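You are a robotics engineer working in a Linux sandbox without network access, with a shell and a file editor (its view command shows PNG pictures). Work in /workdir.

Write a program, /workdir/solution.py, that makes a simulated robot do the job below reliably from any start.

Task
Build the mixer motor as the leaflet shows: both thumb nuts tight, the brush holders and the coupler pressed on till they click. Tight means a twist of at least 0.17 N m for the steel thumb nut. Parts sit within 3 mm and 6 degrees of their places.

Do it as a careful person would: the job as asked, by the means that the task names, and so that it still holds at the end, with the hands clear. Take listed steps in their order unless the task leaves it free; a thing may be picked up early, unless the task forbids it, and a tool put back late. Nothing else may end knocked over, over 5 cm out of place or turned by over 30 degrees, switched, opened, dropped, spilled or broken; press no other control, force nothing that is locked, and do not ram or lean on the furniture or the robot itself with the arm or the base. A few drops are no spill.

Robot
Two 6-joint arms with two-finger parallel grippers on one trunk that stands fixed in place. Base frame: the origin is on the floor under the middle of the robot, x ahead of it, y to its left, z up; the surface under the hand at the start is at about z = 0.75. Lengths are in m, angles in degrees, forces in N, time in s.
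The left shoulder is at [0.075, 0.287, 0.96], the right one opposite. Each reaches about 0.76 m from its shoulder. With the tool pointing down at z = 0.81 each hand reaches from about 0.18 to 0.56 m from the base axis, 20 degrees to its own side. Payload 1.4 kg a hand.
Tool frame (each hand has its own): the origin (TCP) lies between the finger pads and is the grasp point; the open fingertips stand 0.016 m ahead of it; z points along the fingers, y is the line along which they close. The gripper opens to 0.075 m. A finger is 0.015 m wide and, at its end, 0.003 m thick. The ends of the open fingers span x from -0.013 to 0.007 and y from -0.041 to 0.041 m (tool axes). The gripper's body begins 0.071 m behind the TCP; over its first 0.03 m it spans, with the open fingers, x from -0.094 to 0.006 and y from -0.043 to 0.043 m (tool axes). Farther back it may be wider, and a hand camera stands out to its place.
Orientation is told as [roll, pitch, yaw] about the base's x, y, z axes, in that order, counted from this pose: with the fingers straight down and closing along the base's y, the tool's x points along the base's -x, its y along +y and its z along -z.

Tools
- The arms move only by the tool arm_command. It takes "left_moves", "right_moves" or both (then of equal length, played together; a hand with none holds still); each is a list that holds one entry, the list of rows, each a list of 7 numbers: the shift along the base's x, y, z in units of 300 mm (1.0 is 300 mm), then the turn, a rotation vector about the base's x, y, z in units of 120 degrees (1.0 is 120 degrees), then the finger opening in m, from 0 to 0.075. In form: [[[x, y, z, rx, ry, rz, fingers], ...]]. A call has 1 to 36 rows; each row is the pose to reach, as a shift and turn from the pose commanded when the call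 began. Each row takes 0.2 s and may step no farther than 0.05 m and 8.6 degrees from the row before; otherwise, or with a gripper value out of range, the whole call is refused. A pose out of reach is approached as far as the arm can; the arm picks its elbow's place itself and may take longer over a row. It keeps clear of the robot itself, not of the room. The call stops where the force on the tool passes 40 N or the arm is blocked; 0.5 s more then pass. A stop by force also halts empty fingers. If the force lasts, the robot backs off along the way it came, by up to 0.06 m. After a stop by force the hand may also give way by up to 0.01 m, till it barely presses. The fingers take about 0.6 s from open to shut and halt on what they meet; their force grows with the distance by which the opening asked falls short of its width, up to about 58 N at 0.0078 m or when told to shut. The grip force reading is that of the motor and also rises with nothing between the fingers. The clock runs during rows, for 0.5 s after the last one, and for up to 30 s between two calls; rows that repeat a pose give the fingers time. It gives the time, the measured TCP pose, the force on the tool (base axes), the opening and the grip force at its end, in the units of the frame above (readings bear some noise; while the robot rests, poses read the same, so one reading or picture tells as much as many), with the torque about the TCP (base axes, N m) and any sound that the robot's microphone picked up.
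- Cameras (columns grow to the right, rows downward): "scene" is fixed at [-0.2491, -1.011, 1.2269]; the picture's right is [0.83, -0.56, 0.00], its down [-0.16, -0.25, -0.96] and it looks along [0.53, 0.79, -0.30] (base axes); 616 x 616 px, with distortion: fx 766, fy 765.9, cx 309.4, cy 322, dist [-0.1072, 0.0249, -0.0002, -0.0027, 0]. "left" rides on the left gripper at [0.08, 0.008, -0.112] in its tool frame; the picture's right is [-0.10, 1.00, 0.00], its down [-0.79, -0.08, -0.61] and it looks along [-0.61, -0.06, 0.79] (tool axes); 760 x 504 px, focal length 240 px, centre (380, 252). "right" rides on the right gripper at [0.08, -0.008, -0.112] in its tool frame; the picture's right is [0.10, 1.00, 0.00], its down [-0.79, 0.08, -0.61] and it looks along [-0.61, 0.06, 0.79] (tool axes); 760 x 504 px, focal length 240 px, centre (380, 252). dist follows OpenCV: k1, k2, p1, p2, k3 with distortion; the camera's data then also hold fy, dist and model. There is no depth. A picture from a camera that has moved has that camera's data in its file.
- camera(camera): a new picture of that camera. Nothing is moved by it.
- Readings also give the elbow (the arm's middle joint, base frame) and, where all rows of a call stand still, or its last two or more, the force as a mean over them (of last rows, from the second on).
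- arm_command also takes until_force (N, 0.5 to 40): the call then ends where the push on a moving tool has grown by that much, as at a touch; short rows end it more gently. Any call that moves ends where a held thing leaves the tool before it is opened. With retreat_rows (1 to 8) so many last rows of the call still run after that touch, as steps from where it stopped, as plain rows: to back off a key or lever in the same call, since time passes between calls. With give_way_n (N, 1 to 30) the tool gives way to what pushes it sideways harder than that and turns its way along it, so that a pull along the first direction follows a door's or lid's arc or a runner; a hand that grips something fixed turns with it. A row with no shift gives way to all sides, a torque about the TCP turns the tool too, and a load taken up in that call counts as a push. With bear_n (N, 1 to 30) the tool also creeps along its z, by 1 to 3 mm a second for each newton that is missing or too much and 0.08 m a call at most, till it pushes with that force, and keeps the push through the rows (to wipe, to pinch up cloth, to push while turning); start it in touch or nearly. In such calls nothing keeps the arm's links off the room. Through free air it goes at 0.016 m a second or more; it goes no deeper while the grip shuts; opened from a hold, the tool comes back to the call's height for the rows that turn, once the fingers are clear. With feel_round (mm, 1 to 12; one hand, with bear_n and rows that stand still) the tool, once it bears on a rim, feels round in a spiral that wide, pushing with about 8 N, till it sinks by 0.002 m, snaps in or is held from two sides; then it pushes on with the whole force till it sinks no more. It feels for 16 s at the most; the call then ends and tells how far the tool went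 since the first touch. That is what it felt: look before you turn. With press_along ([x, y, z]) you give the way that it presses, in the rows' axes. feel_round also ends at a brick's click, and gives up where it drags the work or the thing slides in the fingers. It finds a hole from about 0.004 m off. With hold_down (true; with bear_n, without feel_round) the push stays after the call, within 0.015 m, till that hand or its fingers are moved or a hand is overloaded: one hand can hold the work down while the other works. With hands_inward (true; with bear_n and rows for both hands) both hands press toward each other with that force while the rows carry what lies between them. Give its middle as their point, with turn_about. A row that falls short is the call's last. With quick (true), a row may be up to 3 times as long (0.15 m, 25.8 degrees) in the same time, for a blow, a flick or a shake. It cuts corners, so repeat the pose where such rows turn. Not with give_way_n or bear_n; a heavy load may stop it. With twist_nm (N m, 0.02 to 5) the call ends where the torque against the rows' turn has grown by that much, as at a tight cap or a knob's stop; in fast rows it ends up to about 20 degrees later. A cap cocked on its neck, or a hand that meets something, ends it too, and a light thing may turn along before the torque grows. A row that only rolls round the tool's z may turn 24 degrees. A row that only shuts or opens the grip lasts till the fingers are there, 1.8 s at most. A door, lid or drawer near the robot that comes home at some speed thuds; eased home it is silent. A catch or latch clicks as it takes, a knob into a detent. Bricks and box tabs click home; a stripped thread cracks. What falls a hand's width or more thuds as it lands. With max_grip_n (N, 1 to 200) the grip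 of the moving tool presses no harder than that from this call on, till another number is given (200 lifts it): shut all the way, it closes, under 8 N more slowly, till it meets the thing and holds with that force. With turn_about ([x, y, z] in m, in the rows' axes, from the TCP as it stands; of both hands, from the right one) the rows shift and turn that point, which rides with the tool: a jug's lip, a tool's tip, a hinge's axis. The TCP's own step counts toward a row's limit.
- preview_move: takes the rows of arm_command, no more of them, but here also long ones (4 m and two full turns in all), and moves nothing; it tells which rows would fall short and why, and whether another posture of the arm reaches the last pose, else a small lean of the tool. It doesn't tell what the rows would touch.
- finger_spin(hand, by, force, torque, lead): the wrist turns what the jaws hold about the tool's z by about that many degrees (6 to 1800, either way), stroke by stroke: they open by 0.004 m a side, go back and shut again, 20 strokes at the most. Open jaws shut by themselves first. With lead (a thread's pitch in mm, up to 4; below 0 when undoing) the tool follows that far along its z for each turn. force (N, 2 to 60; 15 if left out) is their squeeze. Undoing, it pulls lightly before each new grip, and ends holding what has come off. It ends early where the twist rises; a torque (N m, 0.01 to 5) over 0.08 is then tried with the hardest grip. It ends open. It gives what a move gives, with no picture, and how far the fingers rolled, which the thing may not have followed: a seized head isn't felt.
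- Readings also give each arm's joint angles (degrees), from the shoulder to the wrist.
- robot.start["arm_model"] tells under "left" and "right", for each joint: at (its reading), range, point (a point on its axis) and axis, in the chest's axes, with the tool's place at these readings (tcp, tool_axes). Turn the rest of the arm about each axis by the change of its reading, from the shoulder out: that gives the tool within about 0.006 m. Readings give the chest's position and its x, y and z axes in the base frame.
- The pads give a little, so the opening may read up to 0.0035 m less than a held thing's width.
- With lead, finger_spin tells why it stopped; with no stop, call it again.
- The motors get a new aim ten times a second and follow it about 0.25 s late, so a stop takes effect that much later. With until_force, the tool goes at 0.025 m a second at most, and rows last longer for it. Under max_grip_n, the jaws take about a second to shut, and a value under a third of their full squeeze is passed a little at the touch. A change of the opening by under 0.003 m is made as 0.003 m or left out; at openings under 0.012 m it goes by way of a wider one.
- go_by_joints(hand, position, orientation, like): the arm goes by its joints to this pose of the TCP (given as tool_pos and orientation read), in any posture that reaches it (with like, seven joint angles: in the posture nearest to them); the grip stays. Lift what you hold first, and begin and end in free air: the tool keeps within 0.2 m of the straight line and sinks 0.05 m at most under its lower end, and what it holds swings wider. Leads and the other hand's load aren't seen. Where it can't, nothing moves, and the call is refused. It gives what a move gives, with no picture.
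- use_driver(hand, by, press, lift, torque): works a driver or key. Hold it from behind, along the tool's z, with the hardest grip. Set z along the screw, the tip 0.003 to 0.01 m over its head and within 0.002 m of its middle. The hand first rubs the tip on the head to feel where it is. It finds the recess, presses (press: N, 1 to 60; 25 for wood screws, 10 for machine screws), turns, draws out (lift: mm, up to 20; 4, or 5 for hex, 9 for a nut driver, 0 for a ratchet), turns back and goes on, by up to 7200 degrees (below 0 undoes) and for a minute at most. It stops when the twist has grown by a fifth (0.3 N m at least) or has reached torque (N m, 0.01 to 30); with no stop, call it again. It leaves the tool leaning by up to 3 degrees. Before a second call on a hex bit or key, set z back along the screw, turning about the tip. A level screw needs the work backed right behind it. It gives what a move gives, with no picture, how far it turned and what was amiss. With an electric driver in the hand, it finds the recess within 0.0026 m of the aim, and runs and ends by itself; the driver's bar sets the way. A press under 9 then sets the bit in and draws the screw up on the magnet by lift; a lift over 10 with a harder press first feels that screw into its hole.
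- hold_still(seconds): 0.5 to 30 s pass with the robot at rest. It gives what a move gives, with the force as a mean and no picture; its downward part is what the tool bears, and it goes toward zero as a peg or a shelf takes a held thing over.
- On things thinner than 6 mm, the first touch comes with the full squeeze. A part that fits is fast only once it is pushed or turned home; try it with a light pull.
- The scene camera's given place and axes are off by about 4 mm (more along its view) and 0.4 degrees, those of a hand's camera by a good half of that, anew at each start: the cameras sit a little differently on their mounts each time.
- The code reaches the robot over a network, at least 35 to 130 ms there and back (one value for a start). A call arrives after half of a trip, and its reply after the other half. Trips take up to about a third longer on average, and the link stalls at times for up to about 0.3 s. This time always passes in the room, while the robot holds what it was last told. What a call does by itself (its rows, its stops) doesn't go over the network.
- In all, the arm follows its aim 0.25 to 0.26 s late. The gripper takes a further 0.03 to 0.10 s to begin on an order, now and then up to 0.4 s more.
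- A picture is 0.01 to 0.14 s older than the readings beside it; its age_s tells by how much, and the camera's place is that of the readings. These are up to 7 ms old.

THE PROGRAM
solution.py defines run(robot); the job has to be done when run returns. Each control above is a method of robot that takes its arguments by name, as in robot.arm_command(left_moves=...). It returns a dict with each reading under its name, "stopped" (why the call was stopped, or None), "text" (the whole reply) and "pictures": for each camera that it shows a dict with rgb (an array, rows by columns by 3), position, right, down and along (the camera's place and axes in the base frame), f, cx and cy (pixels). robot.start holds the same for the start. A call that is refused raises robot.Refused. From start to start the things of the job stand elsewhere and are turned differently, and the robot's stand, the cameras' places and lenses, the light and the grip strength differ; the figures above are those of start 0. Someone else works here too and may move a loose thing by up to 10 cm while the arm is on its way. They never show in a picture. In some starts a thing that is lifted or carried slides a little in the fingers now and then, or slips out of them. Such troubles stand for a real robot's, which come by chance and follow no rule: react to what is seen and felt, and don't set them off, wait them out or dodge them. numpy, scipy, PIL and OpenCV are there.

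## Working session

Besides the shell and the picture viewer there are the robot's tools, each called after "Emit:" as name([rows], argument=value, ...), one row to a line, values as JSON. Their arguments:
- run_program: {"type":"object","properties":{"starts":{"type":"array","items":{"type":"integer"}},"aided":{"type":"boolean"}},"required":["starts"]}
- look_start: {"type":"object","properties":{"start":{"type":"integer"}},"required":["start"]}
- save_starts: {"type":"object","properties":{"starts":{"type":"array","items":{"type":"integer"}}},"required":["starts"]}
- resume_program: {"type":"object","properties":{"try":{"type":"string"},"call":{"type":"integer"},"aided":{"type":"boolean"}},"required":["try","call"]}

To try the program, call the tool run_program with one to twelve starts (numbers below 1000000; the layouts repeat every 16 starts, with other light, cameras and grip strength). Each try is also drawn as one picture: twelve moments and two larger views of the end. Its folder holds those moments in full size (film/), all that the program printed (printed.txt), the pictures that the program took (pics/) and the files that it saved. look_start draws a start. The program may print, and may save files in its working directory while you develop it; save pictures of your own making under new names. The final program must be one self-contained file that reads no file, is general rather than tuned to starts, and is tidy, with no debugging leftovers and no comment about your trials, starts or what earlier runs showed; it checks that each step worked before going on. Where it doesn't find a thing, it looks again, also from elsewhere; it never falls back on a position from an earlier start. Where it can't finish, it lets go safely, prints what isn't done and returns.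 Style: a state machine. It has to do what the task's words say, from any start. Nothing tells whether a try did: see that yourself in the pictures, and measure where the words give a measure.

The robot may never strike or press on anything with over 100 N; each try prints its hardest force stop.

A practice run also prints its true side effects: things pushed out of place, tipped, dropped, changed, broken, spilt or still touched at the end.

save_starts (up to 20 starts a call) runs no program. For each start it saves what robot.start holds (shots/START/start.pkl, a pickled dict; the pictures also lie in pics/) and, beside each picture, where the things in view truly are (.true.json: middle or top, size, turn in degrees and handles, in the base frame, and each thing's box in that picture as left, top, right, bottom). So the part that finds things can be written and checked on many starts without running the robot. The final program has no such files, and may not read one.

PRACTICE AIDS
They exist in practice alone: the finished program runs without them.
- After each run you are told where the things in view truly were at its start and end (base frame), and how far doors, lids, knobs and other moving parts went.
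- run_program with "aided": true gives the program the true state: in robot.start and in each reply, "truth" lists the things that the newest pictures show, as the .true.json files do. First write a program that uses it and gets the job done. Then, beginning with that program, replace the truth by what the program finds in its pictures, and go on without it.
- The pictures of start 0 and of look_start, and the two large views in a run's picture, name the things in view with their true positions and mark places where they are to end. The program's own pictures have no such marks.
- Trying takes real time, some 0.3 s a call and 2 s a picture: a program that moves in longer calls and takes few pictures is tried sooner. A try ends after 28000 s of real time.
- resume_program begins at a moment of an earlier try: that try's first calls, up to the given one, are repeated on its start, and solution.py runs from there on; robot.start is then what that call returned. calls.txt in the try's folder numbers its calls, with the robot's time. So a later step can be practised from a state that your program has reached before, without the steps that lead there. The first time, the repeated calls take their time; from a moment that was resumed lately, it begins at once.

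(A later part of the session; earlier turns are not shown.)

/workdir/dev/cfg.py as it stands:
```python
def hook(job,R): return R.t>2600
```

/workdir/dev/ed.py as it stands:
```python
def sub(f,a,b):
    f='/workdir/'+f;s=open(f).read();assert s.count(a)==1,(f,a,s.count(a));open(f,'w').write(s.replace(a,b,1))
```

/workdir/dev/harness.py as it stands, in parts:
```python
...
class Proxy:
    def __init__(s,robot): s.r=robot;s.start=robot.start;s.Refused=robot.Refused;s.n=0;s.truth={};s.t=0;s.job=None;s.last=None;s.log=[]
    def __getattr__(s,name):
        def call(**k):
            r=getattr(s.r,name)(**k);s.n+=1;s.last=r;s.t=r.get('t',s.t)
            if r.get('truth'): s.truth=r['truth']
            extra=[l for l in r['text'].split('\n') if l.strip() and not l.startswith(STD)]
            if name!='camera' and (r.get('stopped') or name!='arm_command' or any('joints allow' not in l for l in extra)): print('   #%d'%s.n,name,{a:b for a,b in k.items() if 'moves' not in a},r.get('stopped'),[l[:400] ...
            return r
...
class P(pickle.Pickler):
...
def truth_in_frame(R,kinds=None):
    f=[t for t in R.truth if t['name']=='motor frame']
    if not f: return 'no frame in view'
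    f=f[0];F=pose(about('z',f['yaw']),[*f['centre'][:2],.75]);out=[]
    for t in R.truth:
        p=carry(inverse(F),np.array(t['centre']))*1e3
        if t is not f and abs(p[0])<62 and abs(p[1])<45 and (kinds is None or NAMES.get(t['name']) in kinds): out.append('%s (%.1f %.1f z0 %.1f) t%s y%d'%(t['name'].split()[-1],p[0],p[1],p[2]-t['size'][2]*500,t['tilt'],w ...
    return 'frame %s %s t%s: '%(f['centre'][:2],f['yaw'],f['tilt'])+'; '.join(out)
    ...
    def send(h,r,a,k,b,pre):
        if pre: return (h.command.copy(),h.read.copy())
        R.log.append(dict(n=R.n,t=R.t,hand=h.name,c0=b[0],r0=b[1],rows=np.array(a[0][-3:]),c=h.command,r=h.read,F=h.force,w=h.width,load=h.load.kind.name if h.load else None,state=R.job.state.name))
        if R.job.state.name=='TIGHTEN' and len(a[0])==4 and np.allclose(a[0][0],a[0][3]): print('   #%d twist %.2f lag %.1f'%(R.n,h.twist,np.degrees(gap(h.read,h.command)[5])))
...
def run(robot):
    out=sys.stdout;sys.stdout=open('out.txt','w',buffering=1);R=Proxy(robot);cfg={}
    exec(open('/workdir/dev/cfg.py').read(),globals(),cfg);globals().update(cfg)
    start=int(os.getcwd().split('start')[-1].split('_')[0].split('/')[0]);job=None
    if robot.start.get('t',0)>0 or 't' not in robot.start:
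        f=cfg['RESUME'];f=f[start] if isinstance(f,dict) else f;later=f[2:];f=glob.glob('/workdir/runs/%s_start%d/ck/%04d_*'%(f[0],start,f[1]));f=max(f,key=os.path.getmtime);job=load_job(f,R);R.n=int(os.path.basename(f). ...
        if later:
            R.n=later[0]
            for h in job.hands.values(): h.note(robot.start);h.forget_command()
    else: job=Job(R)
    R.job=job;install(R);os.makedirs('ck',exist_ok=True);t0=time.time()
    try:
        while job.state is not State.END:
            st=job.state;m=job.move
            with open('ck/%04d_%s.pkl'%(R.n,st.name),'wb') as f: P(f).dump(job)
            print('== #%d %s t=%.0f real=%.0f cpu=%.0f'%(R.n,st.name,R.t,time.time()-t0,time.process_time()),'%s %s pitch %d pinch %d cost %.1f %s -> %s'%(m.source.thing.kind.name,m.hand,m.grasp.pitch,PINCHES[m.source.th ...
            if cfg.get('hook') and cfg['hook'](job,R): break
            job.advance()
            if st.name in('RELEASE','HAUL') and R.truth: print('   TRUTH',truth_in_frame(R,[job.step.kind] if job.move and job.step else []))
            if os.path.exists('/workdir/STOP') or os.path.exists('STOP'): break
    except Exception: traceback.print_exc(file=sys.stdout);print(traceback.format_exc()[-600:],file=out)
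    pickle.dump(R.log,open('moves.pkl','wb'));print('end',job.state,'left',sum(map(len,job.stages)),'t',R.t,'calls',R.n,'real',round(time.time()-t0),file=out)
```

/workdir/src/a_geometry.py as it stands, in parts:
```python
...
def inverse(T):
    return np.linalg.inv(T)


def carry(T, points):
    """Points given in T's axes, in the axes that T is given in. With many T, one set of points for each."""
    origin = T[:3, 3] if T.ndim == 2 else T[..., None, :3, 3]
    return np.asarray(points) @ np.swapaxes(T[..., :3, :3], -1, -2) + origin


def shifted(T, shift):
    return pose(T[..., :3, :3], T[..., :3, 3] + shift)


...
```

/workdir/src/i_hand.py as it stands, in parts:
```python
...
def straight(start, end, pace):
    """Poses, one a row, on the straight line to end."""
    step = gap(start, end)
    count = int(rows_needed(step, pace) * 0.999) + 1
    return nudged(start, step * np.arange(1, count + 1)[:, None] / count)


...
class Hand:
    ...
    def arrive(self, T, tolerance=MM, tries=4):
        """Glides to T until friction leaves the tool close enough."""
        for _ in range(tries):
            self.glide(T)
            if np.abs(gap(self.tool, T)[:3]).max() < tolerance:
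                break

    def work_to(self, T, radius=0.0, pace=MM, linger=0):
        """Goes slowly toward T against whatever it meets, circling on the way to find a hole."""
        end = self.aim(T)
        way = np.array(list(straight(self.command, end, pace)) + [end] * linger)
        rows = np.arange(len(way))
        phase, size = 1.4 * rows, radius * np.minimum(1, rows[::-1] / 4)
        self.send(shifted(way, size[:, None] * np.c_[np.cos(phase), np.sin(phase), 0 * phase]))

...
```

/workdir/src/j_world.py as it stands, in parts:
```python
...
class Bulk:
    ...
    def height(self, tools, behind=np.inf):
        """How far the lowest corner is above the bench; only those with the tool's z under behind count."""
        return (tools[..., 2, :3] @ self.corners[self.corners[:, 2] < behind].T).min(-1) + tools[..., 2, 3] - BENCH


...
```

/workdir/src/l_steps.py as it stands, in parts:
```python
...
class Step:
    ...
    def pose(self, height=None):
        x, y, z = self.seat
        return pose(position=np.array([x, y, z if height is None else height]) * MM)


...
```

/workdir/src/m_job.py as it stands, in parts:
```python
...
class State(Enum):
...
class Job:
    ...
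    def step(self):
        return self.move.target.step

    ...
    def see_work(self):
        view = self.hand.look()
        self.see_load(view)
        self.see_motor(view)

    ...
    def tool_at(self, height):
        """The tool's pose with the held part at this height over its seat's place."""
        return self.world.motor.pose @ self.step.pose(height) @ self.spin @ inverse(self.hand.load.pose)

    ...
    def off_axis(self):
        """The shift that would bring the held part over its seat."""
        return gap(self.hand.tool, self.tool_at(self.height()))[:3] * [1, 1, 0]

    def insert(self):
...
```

```bash
cd /workdir/dev; cp cfg.py cfg_normal.py; cat > cfg_seek.py <<'E'
def hook(job,R):
    if job.state is not State.INSERT or job.step.kind is not HOLDER: return False
    hand=job.hand;job.see_work();gate=30
    def spiral(end,pace,radii,rate=1.4):
        end=hand.aim(end);way=list(straight(hand.command,end,pace));way=np.array(way+[end]*(len(radii)-len(way)) if len(radii)>len(way) else way)
        size=np.interp(np.arange(len(way)),np.linspace(0,len(way)-1,len(radii)),radii)*MM;ph=rate*np.arange(len(way))
        hand.send(shifted(way,size[:,None]*np.c_[np.cos(ph),np.sin(ph),0*ph]))
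    V={'A r2':lambda:hand.work_to(job.tool_at(22),2*MM,linger=5),
       'B r0':lambda:hand.work_to(job.tool_at(22),0,linger=1),
       'C r3.5 slow':lambda:hand.work_to(job.tool_at(22),3.5*MM,.55*MM,linger=5),
       'D grow':lambda:spiral(job.tool_at(22),.8*MM,np.r_[np.full(9,1.),np.linspace(1,6,14),6,6,6,4,2,0,0]),
       'E grow slowturn':lambda:spiral(job.tool_at(23),.8*MM,np.r_[np.full(9,1.),np.linspace(1,5,14),5,5,5,5,5,5,5,5,3,1,0,0],.7),
       'F r2 then r6':lambda:(hand.work_to(job.tool_at(22),2*MM,linger=5),spiral(job.tool_at(23),MM,np.r_[np.linspace(2,7,18),4,2,0,0],.9))}
    for k in range(9):
        for name,f in V.items():
            if job.height()<40: hand.work_to(job.tool_at(gate+18),pace=5*MM)
            hand.arrive(job.tool_at(gate+7),1.5*MM);job.see_work();a=job.off_axis()
            f();job.see_work()
            p=R.last['pictures'][hand.name];res=(carry(inverse(hand.read),np.array(p['position']))-hand.lens)*1e3
            print('SEEK',name,'| h %.1f'%job.height(),'before',a[:2]*1e3,'after',job.off_axis()[:2]*1e3,truth_in_frame(R,[HOLDER]),'lens',res,flush=True)
    return True
E
cp cfg_seek.py cfg.py; cd ..; python3 - <<'E'
import sys;sys.path.insert(0,'dev')
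from ed import sub
sub('dev/harness.py',"""            extra=[l for l""","""            if name=='camera' and s.job and os.environ.get('LENS','1'):
                h=s.job.hands[k['camera']];p=r['pictures'][h.name];s.lens.append((s.n,h.name,h.read,pose(np.c_[p['right'],p['down'],p['along']],p['position']),h.width,h.force,h.load is not None))
            extra=[l for l""")
sub('dev/harness.py',"s.last=None;s.log=[]","s.last=None;s.log=[];s.lens=[]")
sub('dev/harness.py',"    pickle.dump(R.log,open('moves.pkl','wb'));","    pickle.dump(R.log,open('moves.pkl','wb'));pickle.dump(R.lens,open('lens.pkl','wb'));")
E
cat solution.py
```

```text
import sys; sys.path.insert(0,'/workdir/dev')
from harness import run
```

Emit:
run_program(starts=[80,81,82,83,84,85,86,87], aided=true)

```text
start 80: the program ran to its end; ended at 304 s after 227 calls; force stops 0; side effects: mx brush1 is still touched; picture: runs/038_start80/film.png
truly, at the start (base frame, m): motor frame middle [0.485, 0.047, 0.804], turned -96.0 degrees; ball bearing middle [0.401, 0.122, 0.755], turned -180.0 degrees; ball bearing middle [0.455, -0.065, 0.755], turned 107.0 degrees; long brass pillar middle [0.404, -0.007, 0.769], turned -178.0 degrees; short blue pillar middle [0.454, -0.191, 0.76], turned 66.0 degrees; long brass pillar middle [0.342, -0.148, 0.769], turned 108.0 degrees; short blue pillar middle [0.314, -0.271, 0.76], turned -60.0 degrees; stator middle [0.366, 0.348, 0.766], turned 129.0 degrees; armature middle [0.5, -0.132, 0.811], turned 93.0 degrees; bearing bridge middle [0.484, 0.2, 0.756], turned 164.0 degrees; cooling fan middle [0.486, 0.377, 0.759], turned 145.0 degrees; brush holder middle [0.593, -0.06, 0.758], turned -5.0 degrees; steel thumb nut middle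 [0.417, -0.36, 0.757], turned 46.0 degrees; brush holder middle [0.435, -0.288, 0.758], turned 20.0 degrees; steel thumb nut middle [0.36, -0.049, 0.757], turned -161.0 degrees; black coupler middle [0.579, 0.05, 0.759], turned 145.0 degrees
truly, at the end (base frame, m): motor frame middle [0.397, 0.045, 0.804], turned -120.0 degrees; ball bearing middle [0.414, 0.392, 0.755], turned 166.0 degrees; ball bearing middle [0.397, 0.045, 0.774], turned 174.0 degrees; long brass pillar middle [0.367, -0.218, 0.769], turned -175.0 degrees; short blue pillar middle [0.454, -0.191, 0.76], turned 66.0 degrees; long brass pillar middle [0.342, -0.148, 0.769], turned 108.0 degrees; short blue pillar middle [0.314, -0.271, 0.76], turned -60.0 degrees; stator middle [0.366, 0.348, 0.766], turned 129.0 degrees; armature middle [0.5, -0.132, 0.811], turned 93.0 degrees; bearing bridge middle [0.484, 0.2, 0.756], turned 164.0 degrees; cooling fan middle [0.486, 0.377, 0.759], turned 145.0 degrees; brush holder middle [0.593, -0.06, 0.758], turned -5.0 degrees; steel thumb nut middle [0.417, -0.36, 0.757], turned 46.0 degrees; brush holder middle [0.373, 0.059, 0.79], turned -120.0 degrees; steel thumb nut middle [0.36, -0.049, 0.757], turned -161.0 degrees; black coupler middle [0.579, 0.05, 0.759], turned 145.0 degrees
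Traceback (most recent call last):
  File "/workdir/dev/harness.py", line 126, in run
    if cfg.get('hook') and cfg['hook'](job,R): break
                           ~~~~~~~~~~~^^^^^^^
  File "<string>", line 19, in hook
KeyError: 'right'

end State.INSERT left 14 t 303.5 calls 227 real 329

start 81: the program ran to its end; ended at 898 s after 547 calls; force stops 0; side effects: mx brush1 is still touched; picture: runs/038_start81/film.png
truly, at the start (base frame, m): motor frame middle [0.529, -0.022, 0.804], turned 167.0 degrees; ball bearing middle [0.399, 0.271, 0.755], turned -171.0 degrees; ball bearing middle [0.581, 0.128, 0.755], turned -88.0 degrees; long brass pillar middle [0.619, -0.279, 0.769], turned 1.0 degrees; short blue pillar middle [0.408, -0.398, 0.76], turned -12.0 degrees; long brass pillar middle [0.429, -0.119, 0.769], turned 81.0 degrees; short blue pillar middle [0.402, -0.001, 0.76], turned 80.0 degrees; stator middle [0.474, 0.169, 0.766], turned -113.0 degrees; armature middle [0.467, -0.357, 0.811], turned 171.0 degrees; bearing bridge middle [0.427, 0.382, 0.756], turned 2.0 degrees; cooling fan middle [0.341, 0.041, 0.759], turned -66.0 degrees; brush holder middle [0.483, -0.269, 0.758], turned 138.0 degrees; steel thumb nut middle [0.446, -0.16, 0.757], turned 106.0 degrees; brush holder middle [0.6, -0.231, 0.758], turned -122.0 degrees; steel thumb nut middle [0.393, -0.239, 0.757], turned -35.0 degrees; black coupler middle [0.592, 0.268, 0.759], turned -148.0 degrees
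truly, at the end (base frame, m): motor frame middle [0.41, -0.081, 0.804], turned -170.0 degrees; ball bearing middle [0.41, -0.081, 0.774], turned 141.0 degrees; ball bearing middle [0.581, 0.128, 0.755], turned -88.0 degrees; short blue pillar middle [0.408, -0.398, 0.76], turned -12.0 degrees; short blue pillar middle [0.386, -0.178, 0.76], turned 83.0 degrees; stator middle [0.474, 0.169, 0.766], turned -113.0 degrees; armature middle [0.467, -0.357, 0.811], turned 171.0 degrees; bearing bridge middle [0.427, 0.382, 0.756], turned 2.0 degrees; cooling fan middle [0.341, 0.041, 0.759], turned -66.0 degrees; steel thumb nut middle [0.446, -0.16, 0.757], turned 106.0 degrees; brush holder middle [0.406, -0.054, 0.79], turned -170.0 degrees; steel thumb nut middle [0.393, -0.239, 0.757], turned -35.0 degrees; black coupler middle [0.592, 0.268, 0.759], turned -148.0 degrees; peg board middle [0.545, -0.225, 0.761], turned -90.0 degrees; leaflet middle [0.754, 0.078, 0.917], turned -90.0 degrees; wire brush middle [0.77, -0.15, 0.77], turned -20.0 degrees
end State.INSERT left 14 t 897.8 calls 547 real 969

start 82: the program ran to its end; ended at 262 s after 184 calls; force stops 0; side effects: mx brush0 is still touched; picture: runs/038_start82/film.png
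truly, at the start (base frame, m): motor frame middle [0.41, 0.037, 0.804], turned -96.0 degrees; ball bearing middle [0.447, 0.344, 0.755], turned 143.0 degrees; ball bearing middle [0.234, -0.092, 0.755], turned -29.0 degrees; long brass pillar middle [0.486, 0.206, 0.769], turned -89.0 degrees; short blue pillar middle [0.334, 0.023, 0.76], turned 97.0 degrees; long brass pillar middle [0.254, -0.004, 0.769], turned -25.0 degrees; short blue pillar middle [0.272, -0.297, 0.76], turned 68.0 degrees; stator middle [0.236, 0.163, 0.766], turned 111.0 degrees; armature middle [0.374, -0.083, 0.811], turned -154.0 degrees; bearing bridge middle [0.402, 0.19, 0.756], turned 15.0 degrees; cooling fan middle [0.338, 0.374, 0.759], turned 93.0 degrees; brush holder middle [0.462, -0.356, 0.758], turned -41.0 degrees; steel thumb nut middle [0.495, 0.061, 0.757], turned -114.0 degrees; brush holder middle [0.368, -0.302, 0.758], turned -130.0 degrees; steel thumb nut middle [0.273, -0.172, 0.757], turned -178.0 degrees; black coupler middle [0.324, 0.29, 0.759], turned 113.0 degrees
truly, at the end (base frame, m): motor frame middle [0.37, 0.045, 0.804], turned -122.0 degrees; ball bearing middle [0.447, 0.344, 0.755], turned 143.0 degrees; ball bearing middle [0.37, 0.045, 0.774], turned 153.0 degrees; long brass pillar middle [0.486, 0.206, 0.769], turned -89.0 degrees; short blue pillar middle [0.283, 0.081, 0.76], turned 78.0 degrees; long brass pillar middle [0.254, -0.004, 0.769], turned -25.0 degrees; short blue pillar middle [0.272, -0.297, 0.76], turned 68.0 degrees; stator middle [0.236, 0.163, 0.766], turned 111.0 degrees; armature middle [0.374, -0.083, 0.811], turned -154.0 degrees; bearing bridge middle [0.402, 0.19, 0.756], turned 15.0 degrees; cooling fan middle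 [0.338, 0.374, 0.759], turned 93.0 degrees; brush holder middle [0.344, 0.06, 0.791], turned 59.0 degrees; steel thumb nut middle [0.495, 0.061, 0.757], turned -114.0 degrees; brush holder middle [0.368, -0.302, 0.758], turned -130.0 degrees; steel thumb nut middle [0.273, -0.172, 0.757], turned -178.0 degrees; black coupler middle [0.324, 0.29, 0.759], turned 113.0 degrees
Traceback (most recent call last):
  File "/workdir/dev/harness.py", line 126, in run
    if cfg.get('hook') and cfg['hook'](job,R): break
                           ~~~~~~~~~~~^^^^^^^
  File "<string>", line 19, in hook
KeyError: 'right'

end State.INSERT left 14 t 262.2 calls 184 real 292

start 83: the program ran to its end; ended at 306 s after 253 calls; force stops 0; side effects: mx brush1 is still touched; picture: runs/038_start83/film.png
truly, at the start (base frame, m): motor frame middle [0.455, -0.031, 0.804], turned -84.0 degrees; ball bearing middle [0.391, 0.082, 0.755], turned 142.0 degrees; ball bearing middle [0.324, 0.063, 0.755], turned -69.0 degrees; long brass pillar middle [0.565, -0.241, 0.769], turned 42.0 degrees; short blue pillar middle [0.323, -0.125, 0.76], turned -21.0 degrees; long brass pillar middle [0.279, -0.122, 0.769], turned -111.0 degrees; short blue pillar middle [0.536, 0.011, 0.76], turned -49.0 degrees; stator middle [0.34, -0.032, 0.766], turned -110.0 degrees; armature middle [0.321, -0.299, 0.811], turned 93.0 degrees; bearing bridge middle [0.407, 0.196, 0.756], turned 149.0 degrees; cooling fan middle [0.43, 0.321, 0.759], turned 113.0 degrees; brush holder middle [0.477, 0.107, 0.758], turned 69.0 degrees; steel thumb nut middle [0.396, -0.23, 0.757], turned -135.0 degrees; brush holder middle [0.429, -0.138, 0.758], turned 128.0 degrees; steel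 thumb nut middle [0.484, -0.413, 0.757], turned 52.0 degrees; black coupler middle [0.28, 0.195, 0.759], turned 46.0 degrees
truly, at the end (base frame, m): motor frame middle [0.381, -0.027, 0.804], turned -61.0 degrees; ball bearing middle [0.391, 0.082, 0.755], turned 142.0 degrees; ball bearing middle [0.381, -0.028, 0.774], turned 116.0 degrees; long brass pillar middle [0.565, -0.241, 0.769], turned 42.0 degrees; short blue pillar middle [0.323, -0.125, 0.76], turned -21.0 degrees; long brass pillar middle [0.279, -0.122, 0.769], turned -111.0 degrees; short blue pillar middle [0.536, 0.011, 0.76], turned -49.0 degrees; stator middle [0.407, -0.316, 0.766], turned -150.0 degrees; armature middle [0.321, -0.299, 0.811], turned 93.0 degrees; cooling fan middle [0.43, 0.321, 0.759], turned 113.0 degrees; brush holder middle [0.477, 0.107, 0.758], turned 69.0 degrees; steel thumb nut middle [0.396, -0.23, 0.757], turned -135.0 degrees; brush holder middle [0.357, -0.04, 0.79], turned 118.0 degrees; steel thumb nut middle [0.484, -0.413, 0.757], turned 52.0 degrees; black coupler middle [0.28, 0.195, 0.759], turned 46.0 degrees; peg board middle [0.495, -0.225, 0.761], turned -90.0 degrees
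Traceback (most recent call last):
  File "/workdir/dev/harness.py", line 126, in run
    if cfg.get('hook') and cfg['hook'](job,R): break
                           ~~~~~~~~~~~^^^^^^^
  File "<string>", line 19, in hook
KeyError: 'left'

end State.INSERT left 14 t 306.3 calls 253 real 310

start 84: the program ran to its end; ended at 826 s after 510 calls; force stops 0; side effects: mx brush1 is still touched; picture: runs/038_start84/film.png
truly, at the start (base frame, m): motor frame middle [0.505, -0.095, 0.804], turned 88.0 degrees; ball bearing middle [0.422, 0.105, 0.755], turned 98.0 degrees; ball bearing middle [0.508, 0.088, 0.755], turned 171.0 degrees; long brass pillar middle [0.519, -0.25, 0.777], turned 62.0 degrees; short blue pillar middle [0.578, -0.342, 0.76], turned -109.0 degrees; long brass pillar middle [0.611, -0.177, 0.769], turned 140.0 degrees; short blue pillar middle [0.601, -0.267, 0.76], turned -141.0 degrees; stator middle [0.358, -0.116, 0.766], turned 29.0 degrees; armature middle [0.375, -0.289, 0.811], turned -117.0 degrees; bearing bridge middle [0.535, 0.281, 0.756], turned -14.0 degrees; cooling fan middle [0.56, 0.153, 0.759], turned 178.0 degrees; brush holder middle [0.6, -0.112, 0.758], turned -74.0 degrees; steel thumb nut middle [0.474, 0.025, 0.757], turned 165.0 degrees; brush holder middle [0.404, 0.019, 0.758], turned -154.0 degrees; steel thumb nut middle [0.415, -0.322, 0.757], turned 123.0 degrees; black coupler middle [0.587, 0.017, 0.759], turned -178.0 degrees
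truly, at the end (base frame, m): motor frame middle [0.388, -0.1, 0.804], turned 64.0 degrees; ball bearing middle [0.388, -0.101, 0.774], turned 99.0 degrees; ball bearing middle [0.508, 0.088, 0.755], turned 171.0 degrees; long brass pillar middle [0.519, -0.25, 0.777], turned 62.0 degrees; short blue pillar middle [0.578, -0.342, 0.76], turned -109.0 degrees; long brass pillar middle [0.611, -0.177, 0.769], turned 140.0 degrees; short blue pillar middle [0.601, -0.267, 0.76], turned -141.0 degrees; stator middle [0.477, 0.159, 0.766], turned -180.0 degrees; armature middle [0.375, -0.289, 0.811], turned -117.0 degrees; bearing bridge middle [0.535, 0.281, 0.756], turned -14.0 degrees; cooling fan middle [0.56, 0.153, 0.759], turned 178.0 degrees; brush holder middle [0.6, -0.112, 0.758], turned -74.0 degrees; steel thumb nut middle [0.474, 0.025, 0.757], turned 165.0 degrees; brush holder middle [0.413, -0.113, 0.789], turned -116.0 degrees; steel thumb nut middle [0.415, -0.322, 0.757], turned 123.0 degrees; black coupler middle [0.587, 0.017, 0.759], turned -178.0 degrees
end State.INSERT left 14 t 826.2 calls 510 real 912

start 85: the program ran to its end; ended at 305 s after 287 calls; force stops 0; side effects: mx brush1 is still touched; picture: runs/038_start85/film.png
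truly, at the start (base frame, m): motor frame middle [0.56, 0.125, 0.804], turned -179.0 degrees; ball bearing middle [0.56, 0.343, 0.755], turned 117.0 degrees; ball bearing middle [0.638, 0.009, 0.755], turned 16.0 degrees; long brass pillar middle [0.373, 0.0, 0.769], turned -147.0 degrees; short blue pillar middle [0.419, 0.029, 0.76], turned 110.0 degrees; long brass pillar middle [0.475, -0.273, 0.769], turned 160.0 degrees; short blue pillar middle [0.429, -0.277, 0.76], turned -160.0 degrees; stator middle [0.41, 0.267, 0.766], turned -104.0 degrees; armature middle [0.466, -0.112, 0.811], turned 115.0 degrees; bearing bridge middle [0.56, 0.256, 0.756], turned 88.0 degrees; cooling fan middle [0.551, 0.483, 0.759], turned 172.0 degrees; brush holder middle [0.641, 0.267, 0.758], turned 149.0 degrees; steel thumb nut middle [0.529, -0.039, 0.757], turned -139.0 degrees; brush holder middle [0.415, -0.191, 0.758], turned 86.0 degrees; steel thumb nut middle [0.656, -0.228, 0.757], turned -168.0 degrees; black coupler middle [0.513, 0.019, 0.759], turned -62.0 degrees
truly, at the end (base frame, m): motor frame middle [0.44, 0.12, 0.804], turned 161.0 degrees; ball bearing middle [0.44, 0.121, 0.774], turned 101.0 degrees; ball bearing middle [0.638, 0.009, 0.755], turned 16.0 degrees; long brass pillar middle [0.373, 0.0, 0.769], turned -147.0 degrees; short blue pillar middle [0.419, 0.029, 0.76], turned 110.0 degrees; long brass pillar middle [0.475, -0.273, 0.769], turned 160.0 degrees; short blue pillar middle [0.429, -0.277, 0.76], turned -160.0 degrees; stator middle [0.41, 0.267, 0.766], turned -104.0 degrees; armature middle [0.466, -0.112, 0.811], turned 115.0 degrees; cooling fan middle [0.551, 0.483, 0.759], turned 172.0 degrees; brush holder middle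 [0.641, 0.267, 0.758], turned 149.0 degrees; steel thumb nut middle [0.529, -0.039, 0.757], turned -139.0 degrees; brush holder middle [0.431, 0.096, 0.792], turned 162.0 degrees; steel thumb nut middle [0.656, -0.228, 0.757], turned -168.0 degrees; black coupler middle [0.513, 0.019, 0.759], turned -62.0 degrees; peg board middle [0.595, -0.125, 0.761], turned -90.0 degrees
Traceback (most recent call last):
  File "/workdir/dev/harness.py", line 126, in run
    if cfg.get('hook') and cfg['hook'](job,R): break
                           ~~~~~~~~~~~^^^^^^^
  File "<string>", line 19, in hook
KeyError: 'left'

end State.INSERT left 14 t 304.5 calls 287 real 300

start 86: the program ran to its end; ended at 981 s after 678 calls; force stops 0; side effects: mx brush0 is still touched; picture: runs/038_start86/film.png
truly, at the start (base frame, m): motor frame middle [0.601, 0.037, 0.804], turned 94.0 degrees; ball bearing middle [0.479, 0.414, 0.755], turned -59.0 degrees; ball bearing middle [0.524, 0.334, 0.755], turned -112.0 degrees; long brass pillar middle [0.478, 0.061, 0.769], turned -84.0 degrees; short blue pillar middle [0.476, -0.156, 0.76], turned -16.0 degrees; long brass pillar middle [0.509, -0.004, 0.769], turned -167.0 degrees; short blue pillar middle [0.644, -0.257, 0.76], turned 177.0 degrees; stator middle [0.558, 0.227, 0.766], turned -50.0 degrees; armature middle [0.429, -0.242, 0.811], turned -76.0 degrees; bearing bridge middle [0.388, 0.07, 0.756], turned 100.0 degrees; cooling fan middle [0.624, 0.329, 0.759], turned -83.0 degrees; brush holder middle [0.499, -0.226, 0.758], turned 150.0 degrees; steel thumb nut middle [0.521, -0.142, 0.757], turned 77.0 degrees; brush holder middle [0.374, -0.248, 0.758], turned -155.0 degrees; steel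 thumb nut middle [0.475, 0.114, 0.757], turned 156.0 degrees; black coupler middle [0.452, 0.186, 0.759], turned -156.0 degrees
truly, at the end (base frame, m): motor frame middle [0.429, -0.053, 0.804], turned 119.0 degrees; ball bearing middle [0.429, -0.053, 0.774], turned 74.0 degrees; ball bearing middle [0.524, 0.334, 0.755], turned -112.0 degrees; long brass pillar middle [0.396, 0.117, 0.769], turned -77.0 degrees; short blue pillar middle [0.476, -0.156, 0.76], turned -16.0 degrees; long brass pillar middle [0.36, -0.144, 0.769], turned -102.0 degrees; short blue pillar middle [0.644, -0.257, 0.76], turned 177.0 degrees; stator middle [0.558, 0.227, 0.766], turned -50.0 degrees; armature middle [0.429, -0.242, 0.811], turned -76.0 degrees; bearing bridge middle [0.44, 0.201, 0.756], turned 150.0 degrees; cooling fan middle [0.624, 0.329, 0.759], turned -83.0 degrees; brush holder middle [0.457, -0.039, 0.791], turned 119.0 degrees; steel thumb nut middle [0.521, -0.142, 0.757], turned 77.0 degrees; brush holder middle [0.374, -0.248, 0.758], turned -155.0 degrees; steel thumb nut middle [0.475, 0.114, 0.757], turned 156.0 degrees; black coupler middle [0.441, 0.32, 0.759], turned -162.0 degrees
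end State.INSERT left 14 t 980.6 calls 678 real 983

start 87: the program ran to its end; ended at 241 s after 203 calls; force stops 0; side effects: mx brush1 is still touched; picture: runs/038_start87/film.png
truly, at the start (base frame, m): motor frame middle [0.367, -0.063, 0.804], turned 41.0 degrees; ball bearing middle [0.404, 0.313, 0.755], turned -7.0 degrees; ball bearing middle [0.45, 0.12, 0.755], turned 18.0 degrees; long brass pillar middle [0.308, 0.069, 0.769], turned -54.0 degrees; short blue pillar middle [0.29, -0.353, 0.76], turned 157.0 degrees; long brass pillar middle [0.454, -0.316, 0.769], turned 35.0 degrees; short blue pillar middle [0.34, -0.274, 0.76], turned 137.0 degrees; stator middle [0.338, 0.144, 0.766], turned -163.0 degrees; armature middle [0.309, -0.203, 0.811], turned 16.0 degrees; bearing bridge middle [0.208, -0.029, 0.756], turned 43.0 degrees; cooling fan middle [0.196, 0.13, 0.759], turned -66.0 degrees; brush holder middle [0.45, -0.246, 0.758], turned -165.0 degrees; steel thumb nut middle [0.452, -0.194, 0.757], turned 95.0 degrees; brush holder middle [0.314, -0.473, 0.758], turned -68.0 degrees; steel thumb nut middle [0.253, -0.227, 0.757], turned 34.0 degrees; black coupler middle [0.431, 0.177, 0.759], turned 72.0 degrees
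truly, at the end (base frame, m): motor frame middle [0.367, -0.063, 0.804], turned 41.0 degrees; ball bearing middle [0.404, 0.313, 0.755], turned -7.0 degrees; ball bearing middle [0.367, -0.063, 0.774], turned -12.0 degrees; long brass pillar middle [0.308, 0.069, 0.769], turned -54.0 degrees; short blue pillar middle [0.29, -0.353, 0.76], turned 157.0 degrees; long brass pillar middle [0.454, -0.316, 0.769], turned 35.0 degrees; short blue pillar middle [0.34, -0.274, 0.76], turned 137.0 degrees; stator middle [0.338, 0.144, 0.766], turned -163.0 degrees; armature middle [0.309, -0.203, 0.811], turned 16.0 degrees; brush holder middle [0.45, -0.246, 0.758], turned -165.0 degrees; steel thumb nut middle [0.452, -0.194, 0.757], turned 95.0 degrees; brush holder middle [0.387, -0.082, 0.791], turned -139.0 degrees; steel thumb nut middle [0.253, -0.227, 0.757], turned 34.0 degrees; black coupler middle [0.431, 0.177, 0.759], turned 72.0 degrees; peg board middle [0.395, -0.275, 0.761], turned -90.0 degrees; leaflet middle [0.604, 0.028, 0.917], turned -90.0 degrees
Traceback (most recent call last):
  File "/workdir/dev/harness.py", line 126, in run
    if cfg.get('hook') and cfg['hook'](job,R): break
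                           ~~~~~~~~~~~^^^^^^^
  File "<string>", line 19, in hook
KeyError: 'right'

end State.INSERT left 14 t 240.7 calls 203 real 264
```

```bash
cd /workdir && ls runs | tail -12 && wc -l src/*.py && cat dev/t10.py
```

```text
037_start84
037_start85
037_start86
037_start87
038_start80
038_start81
038_start82
038_start83
038_start84
038_start85
038_start86
038_start87
    97 src/a_geometry.py
   128 src/b_shape.py
   174 src/c_catalog.py
   136 src/d_arm.py
   123 src/e_view.py
   113 src/f_calibrate.py
   164 src/g_fit.py
   165 src/h_find.py
   209 src/i_hand.py
   186 src/j_world.py
   253 src/k_plan.py
   236 src/l_steps.py
   515 src/m_job.py
  2499 total
import sys,glob,re,collections
H=collections.defaultdict(collections.Counter)
for run in sys.argv[1:]:
  for d in glob.glob(f'/workdir/runs/{run}_start*'):
    kind=None;radii=[];ins=False
    def flush():
        global radii
        groups=[]
        for r in radii:
            if abs(r-.002)<1e-9 or not groups: groups.append(0)
            groups[-1]+=1
        for g in groups: H[kind][g]+=1
        if groups and max(groups)>3: print(d[-11:],kind,groups)
        radii=[]
    for l in open(d+'/out.txt'):
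        if l.startswith('=='):
            flush();ins='INSERT' in l
            if ' PICK ' in l: kind=l.split()[6]
        m=re.search(r' work \(([\d.]+),\)',l)
        if m and ins: radii.append(float(m[1]))
for k,c in H.items(): print(k,sorted(c.items()))
```

```bash
cd /workdir && cat dev/cfg.py && echo ------- && cat dev/cfg_normal.py && echo ------ && grep -h SEEK runs/038_start81/out.txt | head -12
```

```text
def hook(job,R):
    if job.state is not State.INSERT or job.step.kind is not HOLDER: return False
    hand=job.hand;job.see_work();gate=30
    def spiral(end,pace,radii,rate=1.4):
        end=hand.aim(end);way=list(straight(hand.command,end,pace));way=np.array(way+[end]*(len(radii)-len(way)) if len(radii)>len(way) else way)
        size=np.interp(np.arange(len(way)),np.linspace(0,len(way)-1,len(radii)),radii)*MM;ph=rate*np.arange(len(way))
        hand.send(shifted(way,size[:,None]*np.c_[np.cos(ph),np.sin(ph),0*ph]))
    V={'A r2':lambda:hand.work_to(job.tool_at(22),2*MM,linger=5),
       'B r0':lambda:hand.work_to(job.tool_at(22),0,linger=1),
       'C r3.5 slow':lambda:hand.work_to(job.tool_at(22),3.5*MM,.55*MM,linger=5),
       'D grow':lambda:spiral(job.tool_at(22),.8*MM,np.r_[np.full(9,1.),np.linspace(1,6,14),6,6,6,4,2,0,0]),
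       'E grow slowturn':lambda:spiral(job.tool_at(23),.8*MM,np.r_[np.full(9,1.),np.linspace(1,5,14),5,5,5,5,5,5,5,5,3,1,0,0],.7),
       'F r2 then r6':lambda:(hand.work_to(job.tool_at(22),2*MM,linger=5),spiral(job.tool_at(23),MM,np.r_[np.linspace(2,7,18),4,2,0,0],.9))}
    for k in range(9):
        for name,f in V.items():
            if job.height()<40: hand.work_to(job.tool_at(gate+18),pace=5*MM)
            hand.arrive(job.tool_at(gate+7),1.5*MM);job.see_work();a=job.off_axis()
            f();job.see_work()
            p=R.last['pictures'][hand.name];res=(carry(inverse(hand.read),np.array(p['position']))-hand.lens)*1e3
            print('SEEK',name,'| h %.1f'%job.height(),'before',a[:2]*1e3,'after',job.off_axis()[:2]*1e3,truth_in_frame(R,[HOLDER]),'lens',res,flush=True)
    return True
-------
def hook(job,R): return R.t>2600
------
SEEK A r2 | h 27.0 before [ 0.66 -1.58] after [0.11 0.07] frame [0.41, -0.081] -170.0 t0: holder (0.2 -27.5 z0 28.5) t1 y0 lens [ 0.05 -0.47 -0.08]
SEEK B r0 | h 28.1 before [0.97 0.62] after [-0.03  0.38] frame [0.41, -0.081] -170.0 t0: holder (0.2 -27.5 z0 29.5) t1 y0 lens [-0.08 -0.6   0.38]
SEEK C r3.5 slow | h 26.9 before [0.53 0.  ] after [0.09 0.3 ] frame [0.41, -0.081] -170.0 t0: holder (0.2 -27.5 z0 28.5) t1 y0 lens [ 0.06 -0.42  0.21]
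SEEK D grow | h 28.9 before [-0.48 -0.61] after [1.52 1.01] frame [0.41, -0.081] -170.0 t0: holder (1.4 -26.6 z0 30.5) t1 y0 lens [ 0.   -0.73 -0.02]
SEEK E grow slowturn | h 29.1 before [-0.62  0.89] after [-2.19 -1.21] frame [0.41, -0.081] -170.0 t0: holder (-3.1 -28.9 z0 30.5) t2 y0 lens [-0.1  -0.32  0.25]
SEEK F r2 then r6 | h 28.9 before [-0.22  0.64] after [ 1.83 -0.25] frame [0.41, -0.081] -170.0 t0: holder (1.2 -27.6 z0 30.5) t1 y0 lens [-0.01 -0.26 -0.08]
SEEK A r2 | h 26.8 before [ 0.82 -0.36] after [0.05 0.32] frame [0.41, -0.081] -170.0 t0: holder (0.2 -27.5 z0 28.5) t1 y0 lens [ 0.09 -0.63 -0.04]
SEEK B r0 | h 28.7 before [0.11 0.62] after [1.03 1.62] frame [0.41, -0.081] -170.0 t0: holder (1.4 -26.6 z0 30.5) t1 y0 lens [-0.01 -0.29  0.15]
SEEK C r3.5 slow | h 26.3 before [-0.72  0.39] after [-0.01  0.51] frame [0.41, -0.081] -170.0 t0: holder (0.2 -27.5 z0 27.5) t2 y0 lens [-0.3  -0.52  0.02]
SEEK D grow | h 28.8 before [0.02 0.77] after [1.25 1.33] frame [0.41, -0.081] -170.0 t0: holder (1.4 -26.6 z0 30.5) t1 y0 lens [-0.23 -0.63  0.14]
SEEK E grow slowturn | h 28.9 before [0.99 1.5 ] after [-1.61 -0.89] frame [0.41, -0.081] -170.0 t0: holder (-2.1 -29.1 z0 30.5) t1 y-1 lens [ 0.04 -0.28 -0.05]
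SEEK F r2 then r6 | h 29.1 before [-0.67 -0.88] after [-2.26 -1.6 ] frame [0.41, -0.081] -170.0 t0: holder (-3.2 -29.9 z0 30.5) t1 y0 lens [-0.17 -0.37 -0.02]
```

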